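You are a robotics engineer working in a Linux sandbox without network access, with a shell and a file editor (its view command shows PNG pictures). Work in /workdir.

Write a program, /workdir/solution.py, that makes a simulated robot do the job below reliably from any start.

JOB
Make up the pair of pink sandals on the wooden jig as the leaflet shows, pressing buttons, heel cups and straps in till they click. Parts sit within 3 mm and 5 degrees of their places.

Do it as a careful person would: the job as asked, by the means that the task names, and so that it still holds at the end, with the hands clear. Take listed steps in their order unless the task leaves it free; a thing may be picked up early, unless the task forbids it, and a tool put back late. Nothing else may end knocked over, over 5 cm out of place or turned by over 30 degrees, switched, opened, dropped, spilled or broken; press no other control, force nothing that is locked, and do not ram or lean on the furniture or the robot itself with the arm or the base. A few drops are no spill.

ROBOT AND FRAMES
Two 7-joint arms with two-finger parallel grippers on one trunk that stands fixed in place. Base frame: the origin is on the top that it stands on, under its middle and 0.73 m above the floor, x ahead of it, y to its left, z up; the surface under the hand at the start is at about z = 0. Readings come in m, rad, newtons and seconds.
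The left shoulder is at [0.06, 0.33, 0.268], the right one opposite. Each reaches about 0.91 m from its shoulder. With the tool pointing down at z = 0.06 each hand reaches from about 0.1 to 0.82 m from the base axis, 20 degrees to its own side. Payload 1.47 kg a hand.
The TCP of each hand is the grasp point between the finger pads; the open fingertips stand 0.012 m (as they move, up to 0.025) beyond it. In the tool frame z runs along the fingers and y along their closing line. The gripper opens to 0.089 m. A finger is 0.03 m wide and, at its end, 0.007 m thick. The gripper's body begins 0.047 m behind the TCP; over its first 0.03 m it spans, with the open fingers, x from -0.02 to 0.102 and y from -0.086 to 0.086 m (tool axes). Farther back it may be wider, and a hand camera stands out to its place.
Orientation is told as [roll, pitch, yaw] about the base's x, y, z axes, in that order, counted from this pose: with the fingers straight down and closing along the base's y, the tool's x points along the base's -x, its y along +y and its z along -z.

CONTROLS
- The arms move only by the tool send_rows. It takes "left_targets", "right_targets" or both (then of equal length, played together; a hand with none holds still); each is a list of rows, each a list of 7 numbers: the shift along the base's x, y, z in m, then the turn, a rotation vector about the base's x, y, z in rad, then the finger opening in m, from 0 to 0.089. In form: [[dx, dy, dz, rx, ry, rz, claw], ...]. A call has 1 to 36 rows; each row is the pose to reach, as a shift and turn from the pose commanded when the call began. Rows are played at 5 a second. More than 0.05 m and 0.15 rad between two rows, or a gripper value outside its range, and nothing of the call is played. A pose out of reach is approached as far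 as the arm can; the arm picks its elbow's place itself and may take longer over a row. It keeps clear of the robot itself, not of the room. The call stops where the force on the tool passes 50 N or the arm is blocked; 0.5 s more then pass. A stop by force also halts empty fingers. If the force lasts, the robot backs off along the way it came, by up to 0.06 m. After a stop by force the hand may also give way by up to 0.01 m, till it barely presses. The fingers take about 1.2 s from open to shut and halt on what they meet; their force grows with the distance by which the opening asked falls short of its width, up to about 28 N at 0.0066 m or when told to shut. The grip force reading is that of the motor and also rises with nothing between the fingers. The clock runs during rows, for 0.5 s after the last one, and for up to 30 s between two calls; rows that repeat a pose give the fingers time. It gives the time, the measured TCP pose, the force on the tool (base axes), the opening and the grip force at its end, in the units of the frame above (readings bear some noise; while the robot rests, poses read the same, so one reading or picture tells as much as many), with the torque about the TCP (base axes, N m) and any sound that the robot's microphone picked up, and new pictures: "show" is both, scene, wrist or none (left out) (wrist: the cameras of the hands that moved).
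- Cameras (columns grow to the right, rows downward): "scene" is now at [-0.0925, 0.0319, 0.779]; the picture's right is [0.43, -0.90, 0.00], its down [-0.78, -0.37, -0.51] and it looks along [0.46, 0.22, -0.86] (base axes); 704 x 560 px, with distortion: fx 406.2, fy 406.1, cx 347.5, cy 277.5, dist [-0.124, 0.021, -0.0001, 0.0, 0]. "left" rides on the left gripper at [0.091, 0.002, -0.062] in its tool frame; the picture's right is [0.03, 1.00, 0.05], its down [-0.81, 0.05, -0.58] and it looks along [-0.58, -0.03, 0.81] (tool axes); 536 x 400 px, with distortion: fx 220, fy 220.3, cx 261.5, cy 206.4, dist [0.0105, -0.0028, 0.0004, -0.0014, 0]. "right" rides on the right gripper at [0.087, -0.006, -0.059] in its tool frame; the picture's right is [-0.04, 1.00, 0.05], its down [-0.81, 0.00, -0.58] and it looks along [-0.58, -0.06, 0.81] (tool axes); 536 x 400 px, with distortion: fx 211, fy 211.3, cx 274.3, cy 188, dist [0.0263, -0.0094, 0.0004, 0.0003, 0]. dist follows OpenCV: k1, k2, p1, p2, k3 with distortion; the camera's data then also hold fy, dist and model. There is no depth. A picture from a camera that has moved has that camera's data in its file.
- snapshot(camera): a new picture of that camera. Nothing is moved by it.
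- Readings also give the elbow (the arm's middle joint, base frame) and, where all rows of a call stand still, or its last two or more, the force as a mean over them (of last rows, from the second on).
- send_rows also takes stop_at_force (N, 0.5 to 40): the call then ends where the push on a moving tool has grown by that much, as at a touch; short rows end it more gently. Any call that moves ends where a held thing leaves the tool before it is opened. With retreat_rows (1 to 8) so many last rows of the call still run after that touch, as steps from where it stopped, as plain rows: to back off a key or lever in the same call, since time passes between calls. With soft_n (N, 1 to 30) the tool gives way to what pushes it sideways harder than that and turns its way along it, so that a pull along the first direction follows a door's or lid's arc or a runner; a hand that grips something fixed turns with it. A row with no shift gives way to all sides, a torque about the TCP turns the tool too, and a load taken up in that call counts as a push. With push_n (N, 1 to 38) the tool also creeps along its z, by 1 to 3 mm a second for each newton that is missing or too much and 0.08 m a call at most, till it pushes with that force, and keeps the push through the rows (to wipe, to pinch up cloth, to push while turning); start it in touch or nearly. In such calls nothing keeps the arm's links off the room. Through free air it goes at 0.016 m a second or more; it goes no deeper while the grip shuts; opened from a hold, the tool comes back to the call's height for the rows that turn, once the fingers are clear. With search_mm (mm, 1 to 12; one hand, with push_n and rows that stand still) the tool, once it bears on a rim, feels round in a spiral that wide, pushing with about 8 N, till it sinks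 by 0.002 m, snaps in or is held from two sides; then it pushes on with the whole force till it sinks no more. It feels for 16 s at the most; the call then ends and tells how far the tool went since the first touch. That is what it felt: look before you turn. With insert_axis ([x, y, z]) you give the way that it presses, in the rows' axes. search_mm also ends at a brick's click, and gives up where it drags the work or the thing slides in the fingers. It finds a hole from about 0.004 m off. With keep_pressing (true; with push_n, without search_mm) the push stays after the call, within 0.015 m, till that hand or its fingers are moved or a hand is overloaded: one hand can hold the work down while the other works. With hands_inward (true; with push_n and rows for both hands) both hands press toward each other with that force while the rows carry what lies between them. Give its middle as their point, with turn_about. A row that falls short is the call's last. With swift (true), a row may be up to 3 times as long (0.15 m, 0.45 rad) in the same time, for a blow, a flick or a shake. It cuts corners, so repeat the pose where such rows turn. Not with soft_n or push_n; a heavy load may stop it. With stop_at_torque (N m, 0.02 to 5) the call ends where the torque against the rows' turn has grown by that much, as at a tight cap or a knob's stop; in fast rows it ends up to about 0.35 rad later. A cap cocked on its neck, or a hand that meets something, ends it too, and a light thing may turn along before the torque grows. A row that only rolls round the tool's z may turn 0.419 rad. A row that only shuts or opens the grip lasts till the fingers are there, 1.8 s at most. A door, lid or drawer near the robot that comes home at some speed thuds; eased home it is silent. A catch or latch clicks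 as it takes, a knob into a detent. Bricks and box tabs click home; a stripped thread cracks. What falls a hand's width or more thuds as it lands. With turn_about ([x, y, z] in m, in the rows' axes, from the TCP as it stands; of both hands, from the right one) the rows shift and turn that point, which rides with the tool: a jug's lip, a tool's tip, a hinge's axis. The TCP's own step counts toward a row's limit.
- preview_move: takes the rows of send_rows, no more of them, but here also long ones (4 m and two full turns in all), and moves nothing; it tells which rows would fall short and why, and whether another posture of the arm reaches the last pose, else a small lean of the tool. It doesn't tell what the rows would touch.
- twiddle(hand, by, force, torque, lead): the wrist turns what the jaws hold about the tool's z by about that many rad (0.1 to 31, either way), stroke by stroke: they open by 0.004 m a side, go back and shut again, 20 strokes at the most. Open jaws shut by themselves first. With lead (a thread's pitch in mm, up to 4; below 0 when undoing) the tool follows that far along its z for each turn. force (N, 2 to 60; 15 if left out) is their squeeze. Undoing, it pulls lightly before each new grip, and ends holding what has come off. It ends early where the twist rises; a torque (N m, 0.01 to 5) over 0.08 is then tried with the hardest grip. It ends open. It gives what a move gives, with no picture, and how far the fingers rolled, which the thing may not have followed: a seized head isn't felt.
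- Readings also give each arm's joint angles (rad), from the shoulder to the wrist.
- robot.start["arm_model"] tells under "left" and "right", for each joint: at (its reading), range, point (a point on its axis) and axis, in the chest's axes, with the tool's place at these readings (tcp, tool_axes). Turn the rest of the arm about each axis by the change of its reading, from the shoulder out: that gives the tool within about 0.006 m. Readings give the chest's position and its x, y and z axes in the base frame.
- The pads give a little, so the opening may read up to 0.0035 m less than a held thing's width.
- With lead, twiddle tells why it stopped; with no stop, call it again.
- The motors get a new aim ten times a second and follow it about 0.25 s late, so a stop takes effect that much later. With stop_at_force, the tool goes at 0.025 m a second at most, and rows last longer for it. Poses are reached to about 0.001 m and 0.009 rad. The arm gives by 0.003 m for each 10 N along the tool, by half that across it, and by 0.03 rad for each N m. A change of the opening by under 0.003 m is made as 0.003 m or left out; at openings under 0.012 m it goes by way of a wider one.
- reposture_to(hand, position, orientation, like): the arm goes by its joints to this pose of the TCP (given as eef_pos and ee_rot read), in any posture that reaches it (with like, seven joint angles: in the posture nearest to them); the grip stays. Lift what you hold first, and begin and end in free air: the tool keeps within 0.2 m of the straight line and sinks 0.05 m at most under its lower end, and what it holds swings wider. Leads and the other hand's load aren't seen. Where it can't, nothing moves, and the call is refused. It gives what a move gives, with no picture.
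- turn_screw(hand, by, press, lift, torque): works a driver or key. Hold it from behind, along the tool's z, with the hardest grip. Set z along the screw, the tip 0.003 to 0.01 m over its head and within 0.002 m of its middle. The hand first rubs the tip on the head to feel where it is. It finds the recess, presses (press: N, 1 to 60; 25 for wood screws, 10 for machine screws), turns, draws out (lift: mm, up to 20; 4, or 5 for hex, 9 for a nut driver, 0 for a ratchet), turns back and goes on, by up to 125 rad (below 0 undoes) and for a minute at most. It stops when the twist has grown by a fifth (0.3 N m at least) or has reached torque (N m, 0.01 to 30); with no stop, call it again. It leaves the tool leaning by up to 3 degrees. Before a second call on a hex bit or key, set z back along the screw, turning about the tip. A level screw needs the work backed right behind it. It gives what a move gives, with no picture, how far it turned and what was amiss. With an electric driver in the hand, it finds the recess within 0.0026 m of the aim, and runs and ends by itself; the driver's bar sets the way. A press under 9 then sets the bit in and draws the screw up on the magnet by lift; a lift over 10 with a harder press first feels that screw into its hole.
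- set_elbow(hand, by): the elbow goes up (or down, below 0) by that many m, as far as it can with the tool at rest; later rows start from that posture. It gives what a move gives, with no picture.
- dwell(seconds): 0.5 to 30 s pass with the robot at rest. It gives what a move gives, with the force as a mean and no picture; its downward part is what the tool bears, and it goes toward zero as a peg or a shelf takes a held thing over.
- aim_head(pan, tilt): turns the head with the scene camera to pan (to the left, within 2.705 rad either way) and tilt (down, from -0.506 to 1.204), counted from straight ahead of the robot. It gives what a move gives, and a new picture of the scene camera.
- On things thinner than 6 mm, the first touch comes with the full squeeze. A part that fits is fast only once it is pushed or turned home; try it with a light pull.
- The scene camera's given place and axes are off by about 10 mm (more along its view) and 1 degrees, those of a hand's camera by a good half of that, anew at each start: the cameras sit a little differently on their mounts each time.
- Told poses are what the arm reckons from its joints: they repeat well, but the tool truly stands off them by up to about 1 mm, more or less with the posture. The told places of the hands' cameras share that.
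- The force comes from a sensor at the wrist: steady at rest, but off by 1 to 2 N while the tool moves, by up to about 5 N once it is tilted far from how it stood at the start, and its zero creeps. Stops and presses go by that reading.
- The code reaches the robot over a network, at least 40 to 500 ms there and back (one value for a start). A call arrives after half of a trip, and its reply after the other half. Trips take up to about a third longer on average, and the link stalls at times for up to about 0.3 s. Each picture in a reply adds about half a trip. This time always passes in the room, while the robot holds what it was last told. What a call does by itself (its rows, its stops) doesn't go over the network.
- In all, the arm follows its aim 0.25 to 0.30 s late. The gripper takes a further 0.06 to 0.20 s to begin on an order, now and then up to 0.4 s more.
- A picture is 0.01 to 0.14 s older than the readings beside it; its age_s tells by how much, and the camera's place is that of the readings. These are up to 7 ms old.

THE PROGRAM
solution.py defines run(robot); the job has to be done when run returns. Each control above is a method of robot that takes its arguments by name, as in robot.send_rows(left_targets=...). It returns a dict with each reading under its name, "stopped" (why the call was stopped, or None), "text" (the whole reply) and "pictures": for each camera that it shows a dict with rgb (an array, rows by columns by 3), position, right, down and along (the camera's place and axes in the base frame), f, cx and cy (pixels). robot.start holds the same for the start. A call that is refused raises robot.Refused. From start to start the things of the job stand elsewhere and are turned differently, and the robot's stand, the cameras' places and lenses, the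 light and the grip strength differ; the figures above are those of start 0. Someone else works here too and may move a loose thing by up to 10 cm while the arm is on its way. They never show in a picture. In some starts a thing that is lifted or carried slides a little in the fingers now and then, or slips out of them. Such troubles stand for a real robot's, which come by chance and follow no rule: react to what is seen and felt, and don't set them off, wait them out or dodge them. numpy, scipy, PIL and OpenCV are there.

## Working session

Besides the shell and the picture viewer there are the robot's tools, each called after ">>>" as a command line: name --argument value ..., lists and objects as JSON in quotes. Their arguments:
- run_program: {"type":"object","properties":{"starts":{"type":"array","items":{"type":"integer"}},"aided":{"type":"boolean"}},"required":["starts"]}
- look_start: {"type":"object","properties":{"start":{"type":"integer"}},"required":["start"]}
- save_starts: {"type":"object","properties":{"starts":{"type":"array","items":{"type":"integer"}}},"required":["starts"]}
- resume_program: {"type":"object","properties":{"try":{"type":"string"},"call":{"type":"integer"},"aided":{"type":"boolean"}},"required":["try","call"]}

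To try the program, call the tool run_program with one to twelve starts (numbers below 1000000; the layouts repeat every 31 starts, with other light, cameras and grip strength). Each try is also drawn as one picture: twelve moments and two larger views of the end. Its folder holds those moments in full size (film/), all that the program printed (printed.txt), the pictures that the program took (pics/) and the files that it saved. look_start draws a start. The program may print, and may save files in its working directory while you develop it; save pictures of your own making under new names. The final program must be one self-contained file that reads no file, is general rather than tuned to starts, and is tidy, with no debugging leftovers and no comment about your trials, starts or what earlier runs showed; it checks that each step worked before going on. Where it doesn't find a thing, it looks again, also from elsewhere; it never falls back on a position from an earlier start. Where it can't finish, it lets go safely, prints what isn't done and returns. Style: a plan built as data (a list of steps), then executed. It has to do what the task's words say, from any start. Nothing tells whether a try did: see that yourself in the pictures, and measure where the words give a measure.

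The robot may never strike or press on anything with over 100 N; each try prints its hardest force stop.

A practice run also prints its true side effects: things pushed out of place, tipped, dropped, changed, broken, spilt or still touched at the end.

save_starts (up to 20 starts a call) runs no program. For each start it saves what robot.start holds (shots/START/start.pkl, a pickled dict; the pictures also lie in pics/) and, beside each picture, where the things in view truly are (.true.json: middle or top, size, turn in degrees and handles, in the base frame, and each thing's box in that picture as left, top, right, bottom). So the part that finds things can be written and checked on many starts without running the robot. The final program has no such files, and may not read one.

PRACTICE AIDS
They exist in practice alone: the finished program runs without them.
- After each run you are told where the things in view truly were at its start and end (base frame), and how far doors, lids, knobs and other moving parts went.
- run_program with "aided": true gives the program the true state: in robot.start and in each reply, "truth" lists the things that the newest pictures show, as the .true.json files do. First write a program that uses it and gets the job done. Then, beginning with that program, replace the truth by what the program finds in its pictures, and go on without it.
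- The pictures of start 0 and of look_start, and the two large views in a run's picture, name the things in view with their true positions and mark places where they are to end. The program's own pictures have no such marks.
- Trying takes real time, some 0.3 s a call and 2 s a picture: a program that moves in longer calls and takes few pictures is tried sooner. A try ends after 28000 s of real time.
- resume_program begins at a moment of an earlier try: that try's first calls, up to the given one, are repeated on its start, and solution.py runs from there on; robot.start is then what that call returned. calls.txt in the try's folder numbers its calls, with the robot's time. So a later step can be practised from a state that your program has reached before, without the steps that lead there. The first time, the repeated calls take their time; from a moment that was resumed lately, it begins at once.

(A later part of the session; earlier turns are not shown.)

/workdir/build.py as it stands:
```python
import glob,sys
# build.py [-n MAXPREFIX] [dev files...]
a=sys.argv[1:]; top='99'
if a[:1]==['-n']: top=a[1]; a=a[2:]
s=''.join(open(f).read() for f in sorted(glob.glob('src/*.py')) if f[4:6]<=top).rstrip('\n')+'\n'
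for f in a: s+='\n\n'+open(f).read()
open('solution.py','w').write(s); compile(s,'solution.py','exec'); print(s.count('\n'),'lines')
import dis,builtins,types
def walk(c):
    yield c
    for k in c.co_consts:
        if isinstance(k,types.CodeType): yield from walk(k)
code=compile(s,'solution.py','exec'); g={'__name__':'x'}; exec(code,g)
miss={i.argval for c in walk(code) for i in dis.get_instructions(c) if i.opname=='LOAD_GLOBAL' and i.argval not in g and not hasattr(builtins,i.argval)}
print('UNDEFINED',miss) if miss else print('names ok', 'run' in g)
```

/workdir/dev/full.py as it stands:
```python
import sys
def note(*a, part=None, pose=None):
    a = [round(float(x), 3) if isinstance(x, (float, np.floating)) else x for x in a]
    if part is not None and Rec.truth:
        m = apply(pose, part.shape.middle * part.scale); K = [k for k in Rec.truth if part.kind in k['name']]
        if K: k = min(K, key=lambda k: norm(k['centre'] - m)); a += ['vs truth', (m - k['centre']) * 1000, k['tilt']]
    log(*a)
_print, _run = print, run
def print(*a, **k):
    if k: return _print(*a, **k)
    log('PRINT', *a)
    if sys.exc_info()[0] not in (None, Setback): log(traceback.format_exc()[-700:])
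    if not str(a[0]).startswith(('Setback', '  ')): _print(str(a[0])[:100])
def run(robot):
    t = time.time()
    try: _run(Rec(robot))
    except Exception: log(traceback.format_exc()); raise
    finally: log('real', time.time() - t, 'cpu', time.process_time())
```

```bash
cd /workdir && cat src/00_head.py src/40_find.py
```

```text
"""Makes up the pair of pink sandals on the wooden jig.

The hand cameras are calibrated from a survey of the bench. Every part is then found by fitting its
shape to the pictures, measured again in the fingers, set on its seat, checked there and, if it
snaps, pressed till it clicks. A part that can't go straight to its seat, because it lies on its
side or beyond the reach of a hand, is first put down on a free spot and taken anew.
"""
import functools
import itertools
from collections import Counter, namedtuple

import cv2
import numpy as np
from scipy import fft, ndimage, sparse
from scipy.spatial import KDTree
from scipy.spatial.transform import Rotation

MM, DEG = 0.001, np.pi / 180
X, Y, Z = np.eye(3)
norm = np.linalg.norm


# ---------------------------------------------------------------- poses (4 x 4 matrices)

def rot(vector):
    return cv2.Rodrigues(np.array(vector, float))[0]


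def rotvec(matrix):
    return Rotation.from_matrix(matrix[:3, :3]).as_rotvec()


def frame(place=(0, 0, 0), axes=np.eye(3)):
    pose = np.eye(4)
    pose[:3, :3], pose[:3, 3] = axes, place
    return pose


def inv(pose):
    return frame(-pose[:3, :3].T @ pose[:3, 3], pose[:3, :3].T)


def apply(pose, points):
    return np.asarray(points) @ pose[:3, :3].T + pose[:3, 3]


def nudged(pose, step):
    """The pose shifted by step[:3] and turned about its origin by step[3:], in base axes."""
    return frame(pose[:3, 3] + step[:3], rot(step[3:6]) @ pose[:3, :3])


def gap(goal, pose):
    """The step that nudges pose into goal."""
    return np.r_[goal[:3, 3] - pose[:3, 3], rotvec(goal[:3, :3] @ pose[:3, :3].T)]


def raised(pose, height):
    return frame(pose[:3, 3] + Z * height, pose[:3, :3])


def at_height(pose, height):
    return raised(pose, height - pose[2, 3])


def unit(vectors):
    return vectors / np.maximum(norm(vectors, axis=-1, keepdims=True), 1e-12)


def levelling(up):
    """The shortest turn that makes this direction vertical."""
    axis = np.cross(up, Z)
    return rot((unit(axis) if norm(axis) > 1e-6 else Y) * np.arctan2(norm(axis), up[2]))


def bearing(vector):
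    return np.arctan2(vector[1], vector[0])


def wrapped(angle):
    return (angle + np.pi) % (2 * np.pi) - np.pi


# ---------------------------------------------------------------- finding the jig and the parts

FAINT, LIKELY, SURE = 0.35, 0.42, 0.55  # scores of a fit
COLOURED = {"pink": UPPERS, "teal": ("button",)}

# The ways in which each kind of part comes to rest: its own direction that then points up.
RESTS = {"outsole": [Z], "midsole": [Z, -Z], "footbed": [Z, -Z], "heel cup": [Z, X, -X, unit((-0.44, 0, -0.9))],
         **dict.fromkeys(("button", *STRAPS), [Z, X, -Z])}
# The heights and leans at which soles are looked for: flat on the bench, propped on other things, overturned.
LEVELS = [(0.01, [0 * X])] + [(height, [0 * X, .25 * X, -.25 * X, .17 * Y, -.17 * Y]) for height in (.022, .036, .05)]
LEVELS += [(height, np.outer((2.45, -2.45, 2.2, -2.2, 2.7, -2.7), X)) for height in (.03, .045)]
LEVELS += [(height, np.outer((np.pi, 2.9, -2.9), X)) for height in (.01, .03)]


class Part:
    """A part of the kit or of the bench, and where it was last seen. Once fitted, a part has its seat."""

    def __init__(self, kind, side, fit):
        self.kind, self.side, self.shape = kind, side, SHAPES[kind, side]
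        self.pose, self.scale = fit.pose, fit.scale
        self.score = fit.score * min(1, fit.count / (2 * self.shape.radius / MM))  # a mere glimpse proves little
        self.evidence = (self.score - FAINT) * fit.count
        self.seat, self.clicked = None, False

    @property
    def middle(self):
        return apply(self.pose, self.shape.middle * self.scale)

    @property
    def skin(self):
        return apply(self.pose, self.shape.skin * self.scale)

    @property
    def triangles(self):
        return apply(self.pose, self.shape.points * self.scale)[self.shape.faces]


def cover(view, parts):
    """The pixels of a view that these parts take up, with a small margin."""
    mask = sum((view.shadow(part.shape, part.pose, part.scale) for part in parts), np.zeros_like(view.free))
    return cv2.dilate(mask, np.ones((5, 5))) > 0


def grounded(part, views, table, screens=()):
    """The part let down onto the bare top, unless it clearly lies on something else."""
    pose, lean = part.pose, 0.0003 / part.shape.radius
    if part.kind in SOLES and abs(pose[2, 2]) > 0.9:
        pose = frame(pose[:3, 3], levelling(pose[:3, 2] * pose[2, 2]) @ pose[:3, :3])
    lift = apply(pose, part.shape.solid * part.scale)[:, 2].min() - table
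    slack = (.004, .004, .0002, lean, lean, .04 * (part.kind != "button"), 0)
    lowered = Part(part.kind, part.side, Fit(views, part.shape, raised(pose, -lift), part.scale, slack, screens=screens))
    racked = part.kind in UPPERS and pose[2, 2] > 0.98
    if lift < (0.007 if part.kind == "button" else 0.002) or (lowered.score > 0.8 * part.score and not racked):
        return lowered
    return part


def best_views(views, place, count):
    """The views that show the place from nearest and steepest."""
    views = [view for view in views if view.shows(view.project(place + 0.03 * np.array([X, -X, Y, -Y]))).sum() > 2]
    return sorted(views, key=lambda view: norm(view.eye - place) ** 2 / (view.eye - place)[2])[:count]


def edge_field(views, grid, height):
    """The direction of the edge that the views show in each cell, as a complex number of twice its angle."""
    total, weights = 0, 1e-4
    for view in views:
        colours, weight = view.flatten(view.rgb, grid, height)
        along_x, along_y = np.gradient(cv2.GaussianBlur(np.log(colours + 10), (0, 0), 0.7), axis=(0, 1))
        field = ((along_x + 1j * along_y) ** 2).sum(2)
        weight = cv2.erode(weight, np.ones((5, 5))) ** 3
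        total, weights = total + weight * field / (abs(field) + 0.01), weights + weight
    return ndimage.gaussian_filter(total / weights, 0.8)


def outline_matches(field, grid, loops, count):
    """The best places for any of the closed loops in a field of edges, as level poses."""
    spectrum, best, yaws = fft.fft2(field), np.zeros(grid.size), np.zeros(grid.size)
    for loop, yaw in itertools.product(loops, np.arange(0, 360, 4) * DEG):
        points = loop @ (1, 1j) * np.exp(1j * yaw) / grid.step
        along = np.roll(points, 1) - np.roll(points, -1)
        stencil = np.zeros(grid.size, np.complex64)
        np.add.at(stencil, (points.real.round().astype(int), points.imag.round().astype(int)), -along / along.conj())
        score = fft.ifft2(spectrum * fft.fft2(stencil).conj()).real / len(points)
        yaws[score > best] = yaw
        best = np.maximum(best, score)
    peaks = np.argwhere((best == ndimage.maximum_filter(best, 15)) & (best > 0.2))
    peaks = sorted(peaks, key=lambda cell: -best[*cell])[:count]
    return [frame(grid.places(cell), rot(Z * yaws[*cell])) for cell in peaks]


def board_rim(size):
    corners = np.array(oblong(0, 0, 0, *size))[:, :2] * MM
    sides = zip(corners, np.roll(corners, -1, 0))
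    return np.vstack([np.linspace(a, b, round(norm(b - a) / 0.007), endpoint=False) for a, b in sides])


def find_jig(views, low, high, spots):
    """The jig, whose size and height are those of the kit and the bench."""
    levels = np.arange(-0.01, 0.035, MM)
    top = levels[np.exp(-((spots[:, 2:] - levels) / 0.002) ** 2).sum(0).argmax()]
    grid, found = Grid(low, high, 0.003), []
    field = edge_field(views, grid, top)
    for size in np.linspace(0.9, 1.1, 9):
        for pose, yaw in itertools.product(outline_matches(field, grid, [board_rim(JIG_SIZE) * size], 2), (0, np.pi)):
            guess = at_height(pose, top - THICKNESS["jig"] * MM) @ frame(axes=rot(Z * yaw))
            fit = Fit(best_views(views, pose[:3, 3], 5), SHAPES["jig", 0], guess, size,
                      (.005, .005, .004, 0, 0, .03, .03), (9, 6, 4, 3, 2, 1.5))
            found.append(Part("jig", 0, fit))
    if not any(jig.score > SURE for jig in found):
        raise Setback("the jig isn't to be seen")
    return max(found, key=lambda jig: jig.score)


def find_racks(views, jig):
    """The racks on either side of the jig."""
    racks = []
    for side in SIDES:
        middle = apply(jig.pose, 0.3 * side * Y)[:2]
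        grid = Grid(middle - 0.25, middle + 0.25, 0.003)
        field = edge_field(views, grid, jig.pose[2, 3] + THICKNESS["rack"] * MM)
        fits = [Fit(best_views(views, pose[:3, 3], 6), SHAPES["rack", 0], at_height(pose, jig.pose[2, 3]), jig.scale,
                    (.008, .008, .0005, 0, 0, .03, 0), (9, 6, 4, 2.5, 1.5))
                for pose in outline_matches(field, grid, [board_rim(RACK_SIZE) * jig.scale], 4)]
        racks += sorted((fit for fit in fits if fit.score > FAINT), key=lambda fit: fit.score)[-1:]
    return [Part("rack", 0, fit) for fit in racks]


def find_leaflet(views, jig):
    """The leaflet that leans behind the jig."""
    for yaw in (0, 0.15, -0.15):
        guesses = [jig.pose @ frame((0.137, aside, 0), rot(Z * yaw)) for aside in np.linspace(-0.15, 0.15, 13)]
        fits = [Fit(views[:12], SHAPES["leaflet", 0], guess, size, (.01, .02, 0, 0, .005, .03, .03), (12, 9, 6, 4, 2.5))
                for guess in guesses for size in (0.96, 1.04)]
        if (fit := max(fits, key=lambda fit: fit.score)).score > FAINT:
            return Part("leaflet", 0, fit)
    raise Setback("the leaflet isn't to be seen")


def sole_kind(views, pose):
    """Which layer a sole at this pose is, by its colour."""
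    samples = [view.flatten(view.rgb, Grid((-0.06, -0.015), (0.06, 0.015), 0.003, pose)) for view in views]
    red, green, blue = np.median(np.vstack([colours[weight > 0] for colours, weight in samples]), 0)
    return "midsole" if red ** 2 > 2.1 * green * blue else "footbed" if red * (red / blue) ** 3 > 200 else "outsole"


def find_soles(views, low, high, jig, known, height, leans):
    """The soles between two corners that have their top about so high, other than those that are known."""
    grid, top = Grid(low, high, 0.003), jig.pose[2, 3] + height
    loops, found = [outline(side) * (1, np.cos(leans[0][0])) * MM * jig.scale for side in SIDES], []
    for pose in outline_matches(edge_field(views, grid, top), grid, loops, 12):
        pose = at_height(pose, top)
        if not (near := best_views(views, pose[:3, 3], 4)):
            continue
        kind, tries = sole_kind(near, pose), []
        alike = [part for part in known if part.kind == kind]
        if len(alike) > 1 or any(norm((part.middle - pose[:3, 3])[:2]) < 0.02 for part in alike):
            continue
        for side, yaw, lean in itertools.product([-part.side for part in alike] or SIDES, (0, np.pi), leans):
            down = frame(-Z * THICKNESS[kind] * MM / 2)
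            guess = pose @ down @ frame(axes=rot(lean) @ rot(Z * yaw)) @ down
            fit = Fit(near, SHAPES[kind, side], guess, jig.scale, (.005,) * 3 + (.05,) * 3 + (0,), (9, 6, 4, 2.5, 1.5))
            tries.append(Part(kind, side, fit))
        found.append(grounded(max(tries, key=lambda part: part.score), near, jig.pose[2, 3]))
    return found


def coloured_points(views, material, low, high, table):
    """The places over the bench where the views agree in showing the material's colour."""
    grid, tints, points = Grid(low, high, 0.003), [view.tint(material) for view in views], []
    for height in table + np.arange(0.002, 0.09, 0.004):
        tint, weight = np.stack([view.flatten(image, grid, height) for view, image in zip(views, tints)], 1)
        agreed = ((tint * weight).sum(0) > 0.5 * weight.sum(0)) & (((tint > 0.4) & (weight > 0)).sum(0) > 1)
        points.append(grid.places(np.argwhere(agreed)) + Z * height)
    return np.vstack(points)


def button_by_hole(views, button, screens):
    """The button, turned over if the views show its hole on the other face."""
    votes = 0
    for view in views:
        toward = unit(view.eye - button.middle) @ button.pose[:3, 2]
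        face = button.pose @ frame(Z * 8.5 * MM * (toward > 0))
        green, weight = view.flatten(view.rgb[..., 1].copy(), Grid((-0.007,) * 2, (0.008,) * 2, MM, face))
        if abs(toward) > 0.4 and weight.all():
            rim = np.median([green[0], green[-1], green[:, 0], green[:, -1]])
            hole = cv2.blur(green, (3, 3))[5:-5, 5:-5].min() < 0.6 * rim
            votes += (1 if hole == (toward < 0) else -1) / norm(view.eye - button.middle)
    if votes >= 0:
        return button
    pose = button.pose @ frame(2 * button.shape.middle * button.scale, rot(Y * np.pi))
    return Part("button", 0, Fit(views, button.shape, pose, button.scale, (.002,) * 3 + (.02, .02, 0, 0), screens=screens))


class Blob:
    """A spot of colour, as the views show it on small screens set square to their lines of sight."""
    STEP, CELLS = 0.003, 48

    def __init__(self, views, material, centre, known):
        self.material, self.centre, self.views, self.screens = material, centre, [], []
        self.neighbours = [part for part in known if norm(part.middle - centre) < 0.07 + part.shape.radius]
        alike = [part for part in self.neighbours if part.kind in COLOURED[material]]
        corner = np.full(2, self.STEP * self.CELLS / 2)
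        for view in best_views(views, centre, 6):
            axes = levelling(unit(centre - view.eye)).T
            odds, weight = view.flatten((view.tint(material) - 0.4) * ~cover(view, alike),
                                        Grid(-corner, corner, self.STEP, frame(centre, axes)))
            if (odds[16:-16, 16:-16] > 0).sum() > 12:
                self.views.append(view)
                self.screens.append((axes, fft.rfft2(odds * (weight > 0))))

    def poses(self, shape, scale, turns, floor, ceiling):
        """The poses, with the foot between two heights, in which the shape's coloured side best covers the spot."""
        coloured = shape.skin_stuff == MATERIALS.index(self.material)
        points, normals = (shape.skin[coloured] - shape.middle) * scale / self.STEP, shape.skin_normals[coloured]
        shifts, scores = np.argwhere(np.ones((17, 17, 19))) - (8, 8, 13), 0
        for axes, spectrum in self.screens:
            turn, point = np.nonzero(axes[:, 2] @ turns @ normals.T < 0)
            rows, columns = ((axes.T @ turns)[:, :2] @ points.T)[turn, :, point].round().astype(int).T
            stencils = np.zeros((len(turns), self.CELLS, self.CELLS), np.float32)
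            stencils[turn, rows, columns] = 1
            rows, columns = (shifts @ axes[:, :2] + self.CELLS / 2).round().astype(int).T
            scores += fft.irfft2(spectrum * fft.rfft2(stencils).conj())[:, rows, columns]
        feet = (turns[:, 2] @ (shape.solid - shape.middle).T).min(1, keepdims=True) * scale
        feet = feet + self.centre[2] + shifts[:, 2] * self.STEP
        scores[(feet < floor) | (feet > ceiling)] = -np.inf
        merit, poses = scores.max(1), []
        for _ in range(4):
            turn, shift = turns[merit.argmax()], shifts[scores[merit.argmax()].argmax()] * self.STEP
            poses.append(frame(self.centre + shift - turn @ shape.middle * scale, turn))
            merit[(turns * turn).sum((1, 2)) > 2.5] = -np.inf
        return poses

    def identify(self, scale, table):
        """The part that best explains the spot: one at rest, or else one that leans any way."""
        tries, screens = [], [part.triangles for part in self.neighbours]
        for leaning in (False, True):
            for kind in COLOURED[self.material]:
                turns = [rot(Z * yaw) @ levelling(up) for up in RESTS[kind] for yaw in np.arange(0, 360, 10) * DEG]
                turns = np.array(turns + list(Rotation.random(1500, 0).as_matrix()) * leaning)
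                slack = (.004, .004, .004) + (.2 if leaning else .04,) * 2 + (.2, 0)
                for pose in self.poses(SHAPES[kind, 0], scale, turns, table - 0.003, table + (.06 if leaning else .016)):
                    fit = Fit(self.views, SHAPES[kind, 0], pose, scale, slack, (5, 4, 3, 2, 1.5), screens)
                    tries.append(Part(kind, 0, fit))
            best = max(tries, key=lambda part: part.evidence)
            if best.kind == "button":
                best = button_by_hole(self.views, best, screens)
            if (best := grounded(best, self.views, table, screens)).score > SURE:
                break
        return best


def unexplained(points, views, part):
    """Those of the points that most views don't show within the part's outline."""
    votes = np.zeros(len(points))
    for view in best_views(views, part.middle, 8):
        pixels = view.project(points)
        shown = view.shows(pixels)
        columns, rows = pixels[shown].round().astype(int).T
        votes[shown] += cover(view, [part])[rows, columns] - 0.55
    return points[votes <= 0]


def find_small_parts(views, material, low, high, jig, known):
    """Yields the parts of one colour between two corners, other than those that are known."""
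    points, known = coloured_points(views, material, low, high, jig.pose[2, 3]), list(known)
    for part in known:
        if part.kind in COLOURED[material]:
            points = unexplained(points, views, part)
    for _ in range(32):
        crowd = max(KDTree(points).query_ball_point(points[::5], 0.035), key=len, default=[])
        if len(crowd) < 15:
            break
        blob = Blob(views, material, points[crowd].mean(0), known)
        points = np.delete(points, crowd, 0)
        if blob.views and (part := blob.identify(jig.scale, jig.pose[2, 3])).score > LIKELY:
            points = unexplained(points, views, part)
            known.append(part)
            yield part
```

```bash
cd /workdir && cat src/50_bench.py; cat t48.py; ls /tmp/st | wc -l
```

```text
# ---------------------------------------------------------------- the bench

KIT = Counter({("button", 0): 4, **{(kind, 0): 2 for kind in UPPERS},
               **{key: 1 for key in itertools.product(SOLES, SIDES)}})
WORK_AREA = (-0.1, -0.65), (0.98, 1.078)
WALL_GAP, CLUTTER_HEIGHT = 0.045, 0.06
MARGINS = SNUG, NEAR, WIDE = 0, 0.0075, 0.02


class Bench:
    """The jig, the racks, the parts that have been found, and a chart of everything else.

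    For each cell, the chart has the height of what stands there (heights) or may stand there (doubts),
    whether a part can be put down there (usable), and how likely a dropped one would be lost (hazards).
    """

    def __init__(self, jig, parts):
        self.jig, self.parts, self.racks = jig, parts, []
        self.scale, self.table = jig.scale, jig.pose[2, 3]
        self.grid = Grid((-0.7, -1.1), (0.5, 1.1), 0.0025, self.jig.pose)
        self.places = self.grid.places(np.stack(np.indices(self.grid.size), -1))
        self.heights = np.zeros(self.grid.size, np.float32)
        self.doubts = self.usable = self.hazards = self.heights

    @property
    def missing(self):
        return KIT - Counter((part.kind, part.side) for part in self.parts)

    def lacks(self, kinds):
        return any(kind in kinds for kind, _ in self.missing)

    def admit(self, found, least):
        """Adds those of the found parts that are missing, the surest first."""
        for part in sorted(found, key=lambda part: -part.score):
            twice = any(other.kind == part.kind and norm(other.middle - part.middle) < 0.012 for other in self.parts)
            if part.score > least and (part.kind, part.side) in self.missing and not twice:
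                self.parts.append(part)

    def take_stock(self, views, low, high):
        """Adds those missing parts that the views show between two corners."""
        found = []
        for level in LEVELS:
            if self.lacks(SOLES):
                found += find_soles(views, low, high, self.jig, self.parts, *level)
                self.admit(found, SURE)
        for material, kinds in COLOURED.items():
            search = find_small_parts(views, material, low, high, self.jig, self.parts)
            while self.lacks(kinds) and (part := next(search, None)):
                found.append(part)
                if part.skin[:, 2].min() < self.table + 0.016:  # one that seems to float may be a trick of the views
                    self.admit([part], SURE)
        self.admit(found, LIKELY)

    def clutter(self, views, known):
        """The cells that don't look like the bare top, although none of the known things is in the way."""
        votes, weights = 0, 1e-6
        for view in views:
            colours, weight = view.flatten(np.dstack([view.rgb, cover(view, known)]), self.grid, 0.006)
            red, green, blue = np.log(colours[..., :3] + 10).transpose(2, 0, 1)
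            weight = cv2.erode(weight ** 3 * (colours[..., 3] == 0), None)
            smooth = cv2.morphologyEx(green, cv2.MORPH_GRADIENT, np.ones((3, 3))) < 0.15
            votes, weights = votes + weight * smooth * (np.hypot(red - green, blue - green) < 0.22), weights + weight
        strange = ndimage.binary_closing((votes / weights < 0.3) & (weights > 0.01), iterations=2)
        return ndimage.binary_opening(strange, iterations=4)

    def chart(self, views, arms):
        """Charts the racks, other loose things, and the leaflets that lean in a row against the wall."""
        self.racks, leaflet = find_racks(views, self.jig), find_leaflet(views, self.jig)
        clutter = self.clutter(views, self.parts + self.racks + [self.jig, leaflet])
        for part in self.parts + self.racks:
            clutter &= ~self.grid.hull(part.skin)
        depth, width, top = np.multiply(LEAFLET_SIZE, MM * leaflet.scale)
        x, y, _ = apply(inv(leaflet.pose), self.places).transpose(2, 0, 1)
        own = (x / depth).clip(0, 1) * top * (abs(y) < width / 2 + self.grid.step)
        x, y, _ = apply(inv(self.jig.pose), self.places).transpose(2, 0, 1)
        x -= (inv(self.jig.pose) @ leaflet.pose)[0, 3]
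        middles = np.array([part.middle for part in self.parts + [self.jig]])
        spread = abs(apply(inv(self.jig.pose), middles)[:, 1]).max() + 0.1
        others = (x / depth).clip(0, 1) * top * (abs(y) > spread)
        self.heights = np.maximum.reduce([own, others, (x > depth + WALL_GAP) | (abs(y) > abs(y).max() - 0.01)])
        self.doubts = CLUTTER_HEIGHT * clutter * (own == 0)
        self.hazards = ndimage.gaussian_filter(1.0 * ((x > 0) | clutter | (abs(y) > spread)), 0.075 / self.grid.step)
        self.usable = self.grid.hull(np.vstack([middles] + [arm.shoulder for arm in arms])) & (abs(y) < spread - 0.1)

    def on(self, seat):
        return next((part for part in self.parts if part.seat == seat), None)

    def on_jig(self, part):
        return (abs(apply(inv(self.jig.pose), part.middle)[:2]) < np.multiply(JIG_SIZE, MM * self.scale / 2)).all()

    def confirm(self, views, part, least, slack=1):
        """Whether the views show the part about where it is thought to be; if so, its pose is put right."""
        screens = [other.triangles for other in self.parts if other is not part
                   and norm(other.middle - part.middle) < other.shape.radius + part.shape.radius + 0.05]
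        lean = 0.001 if part.kind in (*SOLES, "jig") else 0.01
        slack = (.003, .003, .0004 * slack, lean * slack, lean * slack, .04 * (part.kind != "button"), 0)
        fits = [Fit(views, part.shape, part.pose, part.scale, slack, spans, screens) for spans in (SPANS, SPANS[2:])]
        fit = max(fits, key=lambda fit: fit.score)
        note("confirm", part.kind, fit.score, fit.count, gap(fit.pose, part.pose) * 1000, part=part, pose=fit.pose)
        if fit.score < least or fit.count < 12:
            return False
        if part.kind == "button":
            seen = Part(part.kind, 0, fit)
            if button_by_hole(views, seen, screens) is not seen:
                return False
        part.pose = fit.pose
        return True


class Relief:
    """How high the bench is everywhere, with all parts on it but one, and that grown by some margins."""

    def __init__(self, bench, without=None):
        self.bench, heights = bench, np.zeros(bench.grid.size, np.float32)
        triangles = np.vstack([part.triangles for part in [bench.jig, *bench.racks, *bench.parts]
                               if part is not without])
        triangles = triangles[np.argsort(triangles[..., 2].max(1))]
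        for corners, top in zip(bench.grid.cells(triangles)[..., ::-1].copy(), triangles[..., 2].max(1)):
            cv2.fillConvexPoly(heights, corners, top - bench.table)
        heights = np.maximum(heights, bench.heights).astype(np.float32)
        self.levels = {}
        for margin, doubt in zip(MARGINS, (0, 0.4, 1)):
            disc = cv2.getStructuringElement(cv2.MORPH_ELLIPSE, (2 * round(margin / bench.grid.step) + 1,) * 2)
            self.levels[margin] = cv2.dilate(np.maximum(heights, doubt * bench.doubts, dtype=np.float32), disc)

    def sunk(self, points, margin):
        """For each set of points, how deep the deepest lies in the relief."""
        cells = self.bench.grid.cells(points)
        return (self.levels[margin][cells[..., 0], cells[..., 1]] - points[..., 2]).max(-1) + self.bench.table

    def free_spots(self, radius, arms, count):
        """Places spread over the bare top, each with at least this much room around it."""
        taken = (self.levels[NEAR] > MM) | (arms[0].intrusion(self.bench.places[:, :, None]) > -0.04)
        room = ndimage.distance_transform_edt(~taken) * self.bench.grid.step * self.bench.usable
        merit = np.where(room > radius, room.clip(0, radius + 0.04), -np.inf)
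        merit -= 0.1 * norm(self.bench.places - self.bench.jig.middle, axis=2)
        spots = []
        while len(spots) < count and np.isfinite(merit.max()):
            spots.append(self.bench.places.reshape(-1, 3)[merit.argmax()])
            merit[norm(self.bench.places - spots[-1], axis=2) < 0.08] = -np.inf
        return spots


exec(open('dev/replay.py').read())
def note(*a,**k): pass
for f in sorted(glob.glob('/tmp/st/'+(sys.argv[2] if len(sys.argv)>2 else '*')+'.pkl'))[int(sys.argv[1])::2]:
    jig,parts,views,lo,hi,T=pickle.load(open(f,'rb'));t=time.time()
    b=Bench(jig,parts);b.take_stock(views,lo,hi)
    E=[(min([p.middle-k['centre'] for k in T if p.kind in k['name']],key=norm),p) for p in b.parts];e,p=max(E,key=lambda q:norm(q[0]))
    print(f[8:-4],dict(b.missing),(e*1000).round(1),p.kind,f'{p.score:.2f} minscore {min(p.score for p in b.parts):.2f} tilt {max(np.arccos(p.pose[2,2]) for p in b.parts if p.kind in SOLES):.3f} t {time.time()-t:.0f}',flush=True)
38
```

```bash
cd /workdir && export OMP_NUM_THREADS=1 && python build.py dev/rec.py dev/full.py && (python t48.py 0 > /tmp/r0.txt 2>&1 &) && (python t48.py 1 > /tmp/r1.txt 2>&1 &) ; echo started
```

```text
2103 lines
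names ok True
started
```

>>> run_program --starts '[139,174,178,180,183,184,185]' --aided true

```text
start 139: the program ran to its end; ended at 938 s after 595 calls; force stops 0; side effects: none; picture: runs/055_start139/film.png
truly, at the start (base frame, m): left black outsole middle [0.372, 0.558, 0.017], turned -6.0 degrees; left cork midsole middle [0.4, 0.769, 0.005], turned -5.0 degrees; left cream footbed middle [0.237, -0.007, 0.003], turned -13.0 degrees; right black outsole middle [0.289, 0.228, 0.017], turned -12.0 degrees; right cork midsole middle [0.368, 0.678, 0.005], turned 167.0 degrees; right cream footbed middle [0.329, 0.121, 0.003], turned 0.0 degrees; teal cushion button middle [0.154, 0.5, 0.003], turned -151.0 degrees; teal cushion button middle [0.179, 0.352, 0.003], turned -172.0 degrees; pink heel cup middle [0.531, 0.547, 0.024], turned -8.0 degrees; pink buckle strap middle [0.723, 0.626, 0.008], turned -29.0 degrees; pink flower strap middle [0.56, 0.726, 0.024], turned -8.0 degrees; teal cushion button middle [0.282, 0.512, 0.003], turned -80.0 degrees; teal cushion button middle [0.185, 0.159, 0.003], turned -179.0 degrees; pink heel cup middle [0.584, 0.079, 0.02], turned 54.0 degrees; pink buckle strap middle [0.445, -0.093, 0.008], turned 149.0 degrees; pink flower strap middle [0.596, -0.045, 0.008], turned 76.0 degrees
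truly, at the end (base frame, m): left black outsole middle [0.485, 0.394, 0.029], turned -60.0 degrees; left cork midsole middle [0.4, 0.769, 0.005], turned -5.0 degrees; left cream footbed middle [0.237, -0.007, 0.003], turned -13.0 degrees; right black outsole middle [0.289, 0.228, 0.017], turned -12.0 degrees; right cork midsole middle [0.368, 0.678, 0.005], turned 167.0 degrees; right cream footbed middle [0.329, 0.121, 0.003], turned 0.0 degrees; teal cushion button middle [0.154, 0.5, 0.003], turned -151.0 degrees; teal cushion button middle [0.179, 0.352, 0.003], turned -172.0 degrees; pink heel cup middle [0.531, 0.547, 0.024], turned -8.0 degrees; pink flower strap middle [0.56, 0.726, 0.024], turned -8.0 degrees; teal cushion button middle [0.282, 0.512, 0.003], turned -80.0 degrees; teal cushion button middle [0.185, 0.159, 0.003], turned -179.0 degrees; pink heel cup middle [0.584, 0.079, 0.02], turned 54.0 degrees; pink buckle strap middle [0.445, -0.093, 0.008], turned 149.0 degrees; pink flower strap middle [0.596, -0.045, 0.008], turned 76.0 degrees; finisher leaflet middle [0.555, -0.438, 0.131], turned -98.0 degrees
Not done: place the outsole of the left sandal; place the outsole of the right sandal; place the mid

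start 174: the program ran to its end; ended at 1262 s after 965 calls; force stops 0; side effects: none; picture: runs/055_start174/film.png
truly, at the start (base frame, m): left black outsole middle [0.294, 0.205, 0.011], turned -19.0 degrees; left cork midsole middle [0.336, 0.297, 0.0], turned -11.0 degrees; left cream footbed middle [0.352, 0.403, -0.002], turned 13.0 degrees; right black outsole middle [0.291, -0.136, 0.011], turned 10.0 degrees; right cork midsole middle [0.307, -0.261, 0.0], turned 1.0 degrees; right cream footbed middle [0.333, -0.347, -0.002], turned 2.0 degrees; teal cushion button middle [0.259, 0.114, -0.002], turned -83.0 degrees; teal cushion button middle [0.294, -0.045, -0.002], turned 148.0 degrees; pink heel cup middle [0.502, 0.224, 0.018], turned -3.0 degrees; pink buckle strap middle [0.638, 0.29, 0.003], turned 178.0 degrees; pink flower strap middle [0.629, 0.404, 0.003], turned -168.0 degrees; teal cushion button middle [0.198, -0.024, -0.002], turned -65.0 degrees; teal cushion button middle [0.158, 0.225, -0.002], turned 132.0 degrees; pink heel cup middle [0.554, -0.279, 0.013], turned -95.0 degrees; pink buckle strap middle [0.352, -0.424, 0.003], turned 163.0 degrees; pink flower strap middle [0.574, -0.36, 0.003], turned 52.0 degrees
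truly, at the end (base frame, m): left black outsole middle [0.413, 0.087, 0.024], turned -3.0 degrees; left cork midsole middle [0.413, 0.087, 0.022], turned -3.0 degrees; left cream footbed middle [0.413, 0.087, 0.032], turned -3.0 degrees; right black outsole middle [0.405, -0.025, 0.024], turned -4.0 degrees; right cork midsole middle [0.405, -0.024, 0.022], turned -4.0 degrees; right cream footbed middle [0.405, -0.025, 0.032], turned -4.0 degrees; teal cushion button middle [0.35, -0.021, 0.041], turned 52.0 degrees; pink heel cup middle [0.358, 0.09, 0.049], turned -3.0 degrees; pink buckle strap middle [0.406, 0.09, 0.054], turned 177.0 degrees; pink flower strap middle [0.452, 0.084, 0.049], turned -3.0 degrees; teal cushion button middle [0.422, -0.026, 0.041], turned 124.0 degrees; teal cushion button middle [0.358, 0.091, 0.041], turned -148.0 degrees; pink heel cup middle [0.351, -0.021, 0.049], turned -4.0 degrees; pink buckle strap middle [0.398, -0.027, 0.054], turned -4.0 degrees; pink flower strap middle [0.445, -0.027, 0.049], turned -4.0 degrees; blue hand screw middle [0.384, 0.599, 0.032], turned -93.0 degrees
Both sandals are made up.

start 178: the program ran to its end; ended at 1364 s after 853 calls; force stops 0; side effects: none; picture: runs/055_start178/film.png
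truly, at the start (base frame, m): left black outsole middle [0.128, 0.078, 0.01], turned -65.0 degrees; left cork midsole middle [0.292, 0.284, -0.002], turned 8.0 degrees; left cream footbed middle [0.208, 0.371, -0.004], turned 10.0 degrees; right black outsole middle [0.332, -0.187, 0.01], turned 19.0 degrees; right cork midsole middle [0.337, -0.288, -0.002], turned 28.0 degrees; right cream footbed middle [0.294, -0.412, -0.004], turned 28.0 degrees; teal cushion button middle [0.292, 0.181, -0.004], turned 175.0 degrees; teal cushion button middle [0.205, -0.043, -0.004], turned 115.0 degrees; pink heel cup middle [0.457, 0.199, 0.017], turned 6.0 degrees; pink buckle strap middle [0.549, 0.383, 0.001], turned 1.0 degrees; pink flower strap middle [0.582, 0.308, 0.002], turned 147.0 degrees; teal cushion button middle [0.244, -0.044, -0.004], turned 145.0 degrees; teal cushion button middle [0.224, 0.069, -0.004], turned -134.0 degrees; pink heel cup middle [0.64, -0.356, 0.013], turned -152.0 degrees; pink buckle strap middle [0.616, -0.226, 0.001], turned -21.0 degrees; pink flower strap middle [0.518, -0.356, 0.017], turned 6.0 degrees
truly, at the end (base frame, m): left black outsole middle [0.391, 0.06, 0.024], turned 7.0 degrees; left cork midsole middle [0.391, 0.06, 0.021], turned 7.0 degrees; left cream footbed middle [0.391, 0.061, 0.033], turned 7.0 degrees; right black outsole middle [0.403, -0.06, 0.024], turned 6.0 degrees; right cork midsole middle [0.403, -0.061, 0.021], turned 6.0 degrees; right cream footbed middle [0.403, -0.06, 0.033], turned 6.0 degrees; teal cushion button middle [0.333, 0.054, 0.042], turned -75.0 degrees; teal cushion button middle [0.421, -0.059, 0.042], turned 10.0 degrees; pink heel cup middle [0.333, 0.054, 0.051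], turned 7.0 degrees; pink buckle strap middle [0.383, 0.063, 0.056], turned 7.0 degrees; pink flower strap middle [0.433, 0.065, 0.05], turned 7.0 degrees; teal cushion button middle [0.344, -0.067, 0.042], turned 101.0 degrees; teal cushion button middle [0.409, 0.063, 0.042], turned 121.0 degrees; pink heel cup middle [0.345, -0.067, 0.051], turned 6.0 degrees; pink buckle strap middle [0.396, -0.064, 0.056], turned 6.0 degrees; pink flower strap middle [0.445, -0.055, 0.05], turned 6.0 degrees
Both sandals are made up.

start 180: the program ran to its end; ended at 1314 s after 958 calls; force stops 0; side effects: none; picture: runs/055_start180/film.png
truly, at the start (base frame, m): left black outsole middle [0.336, 0.181, 0.008], turned 26.0 degrees; left cork midsole middle [0.357, 0.296, -0.003], turned -8.0 degrees; left cream footbed middle [0.2, -0.383, -0.005], turned 165.0 degrees; right black outsole middle [0.303, -0.196, 0.008], turned -15.0 degrees; right cork midsole middle [0.234, -0.282, -0.003], turned -15.0 degrees; right cream footbed middle [0.295, 0.407, -0.005], turned 173.0 degrees; teal cushion button middle [0.223, 0.03, -0.005], turned -40.0 degrees; teal cushion button middle [0.183, -0.063, -0.005], turned 30.0 degrees; pink heel cup middle [0.101, 0.173, 0.01], turned 8.0 degrees; pink buckle strap middle [0.612, 0.221, 0.0], turned 156.0 degrees; pink flower strap middle [0.588, 0.341, 0.0], turned 180.0 degrees; teal cushion button middle [0.167, 0.083, -0.005], turned -38.0 degrees; teal cushion button middle [0.258, -0.034, -0.005], turned -95.0 degrees; pink heel cup middle [0.581, -0.308, 0.01], turned -42.0 degrees; pink buckle strap middle [0.43, -0.292, 0.02], turned -8.0 degrees; pink flower strap middle [0.567, -0.462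, 0.0], turned -47.0 degrees
truly, at the end (base frame, m): left black outsole middle [0.393, 0.047, 0.021], turned -8.0 degrees; left cork midsole middle [0.393, 0.047, 0.019], turned -8.0 degrees; left cream footbed middle [0.393, 0.048, 0.029], turned -7.0 degrees; right black outsole middle [0.376, -0.061, 0.021], turned -8.0 degrees; right cork midsole middle [0.377, -0.062, 0.019], turned -8.0 degrees; right cream footbed middle [0.376, -0.061, 0.029], turned -7.0 degrees; teal cushion button middle [0.41, 0.046, 0.038], turned 96.0 degrees; teal cushion button middle [0.322, -0.054, 0.038], turned -134.0 degrees; pink heel cup middle [0.34, 0.055, 0.045], turned -8.0 degrees; pink buckle strap middle [0.387, 0.051, 0.05], turned -7.0 degrees; pink flower strap middle [0.432, 0.042, 0.045], turned -7.0 degrees; teal cushion button middle [0.34, 0.055, 0.038], turned -2.0 degrees; teal cushion button middle [0.393, -0.064, 0.038], turned 92.0 degrees; pink heel cup middle [0.323, -0.055, 0.045], turned -7.0 degrees; pink buckle strap middle [0.369, -0.063, 0.05], turned 172.0 degrees; pink flower strap middle [0.415, -0.066, 0.045], turned -8.0 degrees
Both sandals are made up.

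start 183: the program ran to its end; ended at 1178 s after 894 calls; force stops 0; side effects: none; picture: runs/055_start183/film.png
truly, at the start (base frame, m): left black outsole middle [0.389, 0.482, 0.015], turned 9.0 degrees; left cork midsole middle [0.417, 0.595, 0.003], turned -22.0 degrees; left cream footbed middle [0.489, 0.717, 0.0], turned -90.0 degrees; right black outsole middle [0.361, 0.122, 0.015], turned -18.0 degrees; right cork midsole middle [0.347, 0.018, 0.003], turned -15.0 degrees; right cream footbed middle [0.239, -0.081, 0.0], turned -27.0 degrees; teal cushion button middle [0.266, 0.314, 0.001], turned -49.0 degrees; teal cushion button middle [0.211, 0.129, 0.001], turned 147.0 degrees; pink heel cup middle [0.723, 0.535, 0.017], turned -15.0 degrees; pink buckle strap middle [0.711, 0.644, 0.006], turned 158.0 degrees; pink flower strap middle [0.611, 0.654, 0.022], turned -9.0 degrees; teal cushion button middle [0.17, 0.25, 0.001], turned -22.0 degrees; teal cushion button middle [0.242, 0.281, 0.001], turned 15.0 degrees; pink heel cup middle [0.626, 0.005, 0.017], turned 132.0 degrees; pink buckle strap middle [0.328, 0.327, 0.006], turned 78.0 degrees; pink flower strap middle [0.11, 0.175, 0.006], turned 66.0 degrees
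truly, at the end (base frame, m): left black outsole middle [0.476, 0.365, 0.029], turned -10.0 degrees; left cork midsole middle [0.476, 0.365, 0.027], turned -10.0 degrees; left cream footbed middle [0.476, 0.365, 0.038], turned -11.0 degrees; right black outsole middle [0.456, 0.242, 0.029], turned -9.0 degrees; right cork midsole middle [0.456, 0.242, 0.027], turned -9.0 degrees; right cream footbed middle [0.456, 0.243, 0.038], turned -9.0 degrees; teal cushion button middle [0.416, 0.376, 0.048], turned 82.0 degrees; teal cushion button middle [0.396, 0.251, 0.048], turned 134.0 degrees; pink heel cup middle [0.417, 0.377, 0.057], turned -11.0 degrees; pink buckle strap middle [0.469, 0.369, 0.062], turned 169.0 degrees; pink flower strap middle [0.519, 0.357, 0.057], turned 169.0 degrees; teal cushion button middle [0.474, 0.239, 0.048], turned 50.0 degrees; teal cushion button middle [0.495, 0.362, 0.048], turned -7.0 degrees; pink heel cup middle [0.396, 0.252, 0.057], turned -9.0 degrees; pink buckle strap middle [0.448, 0.241, 0.062], turned 170.0 degrees; pink flower strap middle [0.499, 0.236, 0.057], turned 170.0 degrees
Both sandals are made up.

start 184: the program ran to its end; ended at 1417 s after 897 calls; force stops 0; side effects: none; picture: runs/055_start184/film.png
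truly, at the start (base frame, m): left black outsole middle [0.237, 0.232, 0.013], turned 11.0 degrees; left cork midsole middle [0.318, 0.331, 0.002], turned -21.0 degrees; left cream footbed middle [0.256, -0.237, 0.0], turned -15.0 degrees; right black outsole middle [0.282, -0.111, 0.013], turned -27.0 degrees; right cork midsole middle [0.21, -0.331, 0.002], turned -13.0 degrees; right cream footbed middle [0.351, 0.448, 0.0], turned 2.0 degrees; teal cushion button middle [0.079, 0.031, 0.0], turned 151.0 degrees; pink heel cup middle [0.466, 0.252, 0.019], turned -5.0 degrees; pink buckle strap middle [0.478, 0.329, 0.024], turned -5.0 degrees; pink flower strap middle [0.562, 0.388, 0.005], turned -164.0 degrees; teal cushion button middle [0.167, 0.148, 0.0], turned -22.0 degrees; teal cushion button middle [0.228, -0.02, 0.0], turned 7.0 degrees; pink heel cup middle [0.433, -0.141, 0.019], turned -5.0 degrees; pink buckle strap middle [0.114, -0.167, 0.004], turned 95.0 degrees; pink flower strap middle [0.346, -0.363, 0.005], turned -9.0 degrees; steel flange middle [0.428, -0.405, 0.0], turned -131.0 degrees
truly, at the end (base frame, m): left black outsole middle [0.374, 0.118, 0.026], turned -5.0 degrees; left cork midsole middle [0.374, 0.118, 0.024], turned -5.0 degrees; left cream footbed middle [0.374, 0.118, 0.034], turned -5.0 degrees; right black outsole middle [0.364, 0.006, 0.026], turned -5.0 degrees; right cork midsole middle [0.364, 0.006, 0.024], turned -6.0 degrees; right cream footbed middle [0.364, 0.006, 0.034], turned -6.0 degrees; teal cushion button middle [0.381, 0.004, 0.043], turned -106.0 degrees; teal cushion button middle [0.391, 0.117, 0.043], turned 141.0 degrees; pink heel cup middle [0.319, 0.123, 0.051], turned -5.0 degrees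; pink buckle strap middle [0.367, 0.121, 0.056], turned -5.0 degrees; pink flower strap middle [0.413, 0.114, 0.051], turned 175.0 degrees; teal cushion button middle [0.319, 0.123, 0.043], turned -136.0 degrees; teal cushion button middle [0.309, 0.011, 0.043], turned -87.0 degrees; pink heel cup middle [0.309, 0.011, 0.051], turned -6.0 degrees; pink buckle strap middle [0.357, 0.004, 0.056], turned -6.0 degrees; pink flower strap middle [0.404, 0.002, 0.051], turned -6.0 degrees
Both sandals are made up.

start 185: the program ran to its end; ended at 1162 s after 956 calls; force stops 1, the hardest at 284 N; side effects: none; picture: runs/055_start185/film.png
truly, at the start (base frame, m): left black outsole middle [0.202, 0.432, 0.01], turned -6.0 degrees; left cork midsole middle [0.237, -0.107, -0.002], turned -25.0 degrees; left cream footbed middle [0.455, 0.648, -0.004], turned -4.0 degrees; right black outsole middle [0.21, 0.266, 0.01], turned -112.0 degrees; right cork midsole middle [0.335, 0.009, -0.002], turned 168.0 degrees; right cream footbed middle [0.419, 0.549, -0.004], turned 170.0 degrees; teal cushion button middle [0.359, 0.097, -0.004], turned -67.0 degrees; pink heel cup middle [0.496, 0.431, 0.013], turned -122.0 degrees; pink buckle strap middle [0.616, 0.681, 0.001], turned 136.0 degrees; pink flower strap middle [0.765, 0.54, 0.002], turned -100.0 degrees; teal cushion button middle [0.287, 0.268, -0.004], turned 50.0 degrees; teal cushion button middle [0.082, 0.162, -0.004], turned 39.0 degrees; pink heel cup middle [0.487, 0.056, 0.018], turned -14.0 degrees; pink buckle strap middle [0.282, 0.141, 0.001], turned 127.0 degrees; pink flower strap middle [0.529, -0.142, 0.002], turned -87.0 degrees; blue hand screw middle [0.529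, 0.821, 0.032], turned -104.0 degrees
truly, at the end (base frame, m): left black outsole middle [0.468, 0.319, 0.025], turned -13.0 degrees; left cork midsole middle [0.468, 0.319, 0.022], turned -13.0 degrees; left cream footbed middle [0.468, 0.319, 0.034], turned -13.0 degrees; right black outsole middle [0.438, 0.197, 0.025], turned -13.0 degrees; right cork midsole middle [0.438, 0.197, 0.022], turned -12.0 degrees; right cream footbed middle [0.438, 0.197, 0.034], turned -13.0 degrees; teal cushion button middle [0.379, 0.21, 0.044], turned 86.0 degrees; teal cushion button middle [0.408, 0.333, 0.044], turned 124.0 degrees; pink heel cup middle [0.409, 0.333, 0.053], turned -13.0 degrees; pink buckle strap middle [0.461, 0.324, 0.058], turned -13.0 degrees; pink flower strap middle [0.51, 0.309, 0.053], turned -13.0 degrees; teal cushion button middle [0.486, 0.315, 0.044], turned 104.0 degrees; pink heel cup middle [0.379, 0.21, 0.053], turned -13.0 degrees; pink buckle strap middle [0.43, 0.195, 0.058], turned -13.0 degrees; pink flower strap middle [0.481, 0.188, 0.053], turned -13.0 degrees; finisher leaflet middle [0.49, -0.568, 0.117], turned -104.0 degrees
Both sandals are made up.
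```

```bash
cd /workdir; cat /tmp/r0.txt /tmp/r1.txt | cut -c1-150; python lg.py 055_start185 | cut -c1-220 | head -30
```

```text
024_start100 {} [-0.9  1.5 -4.1] buckle strap 0.59 minscore 0.54 tilt 0.001 t 19
024_start93 {} [ 1.2  1.1 -1.1] flower strap 0.63 minscore 0.59 tilt 0.001 t 9
024_start95 {} [-1.3 -0.6  0.9] heel cup 0.72 minscore 0.63 tilt 0.001 t 14
024_start98 {} [1.3 0.3 1.5] heel cup 0.75 minscore 0.62 tilt 0.001 t 10
032_start102 {} [-0.3  0.5  1.5] heel cup 0.73 minscore 0.63 tilt 0.001 t 10
032_start104 {} [-1.5  0.1  0.1] button 0.74 minscore 0.59 tilt 0.001 t 10
034_start107 {} [-1.7 -1.4  1.9] flower strap 0.56 minscore 0.52 tilt 0.001 t 33
034_start109 {} [ 1.7  2.1 -1.9] flower strap 0.67 minscore 0.60 tilt 0.002 t 67
035_start138 {} [-1.3 -1.7  0.6] flower strap 0.58 minscore 0.57 tilt 0.001 t 81
036_start111 {} [-0.3  2.2 -0.8] buckle strap 0.58 minscore 0.57 tilt 0.001 t 66
036_start113 {} [-0.   0.   1.7] heel cup 0.75 minscore 0.57 tilt 0.001 t 66
036_start115 {('buckle strap', 0): 1} [ 0.  -0.5  1.9] heel cup 0.78 minscore 0.60 tilt 0.003 t 47
036_start116b {} [ 3.5 -3.8  7.8] button 0.67 minscore 0.62 tilt 0.002 t 22
037_start119 {} [-0.5  0.5  4.5] button 0.73 minscore 0.55 tilt 0.001 t 23
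037_start122 {} [-0.7 -0.3  3.8] buckle strap 0.57 minscore 0.57 tilt 0.001 t 38
037_start145 {} [4.8 1.3 6.4] button 0.71 minscore 0.56 tilt 0.001 t 16
051_start134 {} [-2.3 -0.1 -0.5] buckle strap 0.58 minscore 0.43 tilt 0.001 t 36
051_start140 {} [0.5 2.  0.6] flower strap 0.62 minscore 0.60 tilt 0.001 t 12
051_start150 {} [-0.6  0.4  3.2] button 0.43 minscore 0.43 tilt 0.002 t 25
024_start120 {} [-1.3  1.   3.3] heel cup 0.67 minscore 0.60 tilt 0.001 t 10
024_start94 {} [ 0.7  0.5 -1.1] outsole 0.77 minscore 0.55 tilt 0.002 t 10
024_start97 {} [-1.8  1.7 -0.3] button 0.62 minscore 0.60 tilt 0.001 t 12
024_start99 {} [-1.4 -0.4 -1.3] button 0.77 minscore 0.64 tilt 0.001 t 12
032_start103 {} [-2.  -0.1 -0.5] buckle strap 0.70 minscore 0.61 tilt 0.001 t 15
034_start106 {} [-0.1  1.7  0.6] heel cup 0.68 minscore 0.55 tilt 0.001 t 14
034_start108 {} [ 0.2  1.2 -3.1] flower strap 0.61 minscore 0.61 tilt 0.001 t 10
034_start110 {} [ 1.6  1.  -2.4] midsole 0.64 minscore 0.61 tilt 0.002 t 12
035_start141 {} [-0.5 -1.3 -0.9] midsole 0.62 minscore 0.61 tilt 0.002 t 22
036_start112 {} [-1.   1.4  1.9] heel cup 0.79 minscore 0.62 tilt 0.001 t 77
036_start114 {} [ 1.2 -0.4 -0.8] outsole 0.82 minscore 0.60 tilt 0.001 t 42
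036_start116 {} [ 0.1 -1.4  5.9] button 0.76 minscore 0.59 tilt 0.002 t 26
037_start117 {} [-0.8  1.1  2. ] flower strap 0.58 minscore 0.57 tilt 0.002 t 74
037_start121 {} [-1.8 -0.3  0.8] flower strap 0.63 minscore 0.59 tilt 0.001 t 40
037_start144 {} [-0.7 -0.1  3.8] buckle strap 0.46 minscore 0.46 tilt 0.001 t 77
051_start133 {} [-1.2 -0.7  2.4] heel cup 0.76 minscore 0.64 tilt 0.001 t 13
051_start139 {} [ 0.1  2.  -0.1] buckle strap 0.63 minscore 0.63 tilt 0.001 t 12
051_start148 {} [-1.5  0.2  0.1] button 0.72 minscore 0.61 tilt 0.002 t 19
051_start176 {} [-0.9  1.1  0.6] button 0.70 minscore 0.59 tilt 0.001 t 25
54 stock -0.007 183.357 Counter() [('buckle strap', (0.56))] <place outsole of left>
114 stock -0.008 183.21 Counter() []
288 the fingers didn't close on the footbed <place footbed of left>
328 ! miss footbed (0, 0) <place footbed of left>
336 ! miss footbed (-1, 0)
344 ! miss footbed (1, 0)
349 ! slid footbed 0.314 0.805 [-1.11 0.8 -1.98 -1.12 46.86 -13.03]
874 the fingers didn't close on the flower strap <place flower strap of right>
956 Both sandals are made up. <press flower strap of right>
956 real 1452.0964951515198 cpu 135.930709597
```

```bash
cd /workdir && python lg.py 055_start139 | cut -c1-200 | head -70
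```

```text
53 stock -0.003 183.802 Counter() [] <place outsole of left>
106 stock -0.003 183.245 Counter() [('flower strap', (0.58))]
125 the outsole has left the fingers <place outsole of left>
147 the outsole or something beside it stopped the fingers <place outsole of left>
166 the outsole or something beside it stopped the fingers <place outsole of left>
181 the outsole wasn't where it was expected <place outsole of left>
251 stock -0.003 183.488 Counter() [] <place outsole of left>
296 stock -0.002 183.1 Counter() []
301 ! stroke [0.31 0.41 0.04] [0.48 0.41 0.04] [0.36 0.41 0.04] -0.94 [0.6 0.7 -0.6] <place outsole of left>
302 the outsole had to be pushed into the open
319 ! stroke [0.44 0.46 0.04] [0.49 0.37 0.04] [0.45 0.44 0.04] -0.996 [0.5 -0.1 -0.6] <place outsole of left>
320 the outsole had to be pushed into the open
339 the outsole or something beside it stopped the fingers <place outsole of left>
378 the outsole wasn't where it was expected <place outsole of left>
447 stock -0.002 183.233 Counter() [('buckle strap', (0.59))] <place outsole of left>
512 stock -0.003 183.423 Counter() [('flower strap', (0.58))]
517 ! stroke [0.43 0.34 0.04] [0.47 0.41 0.04] [0.45 0.37 0.04] -0.996 [-1.5 -0.7 2.9] <place outsole of left>
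518 the outsole had to be pushed into the open
595 Not done: place the outsole of the left sandal; place the outsole of the right sandal; place the midsole of the left sandal; place the midsole of the right sandal; place 
595 real 1076.691745519638 cpu 279.293498982
```

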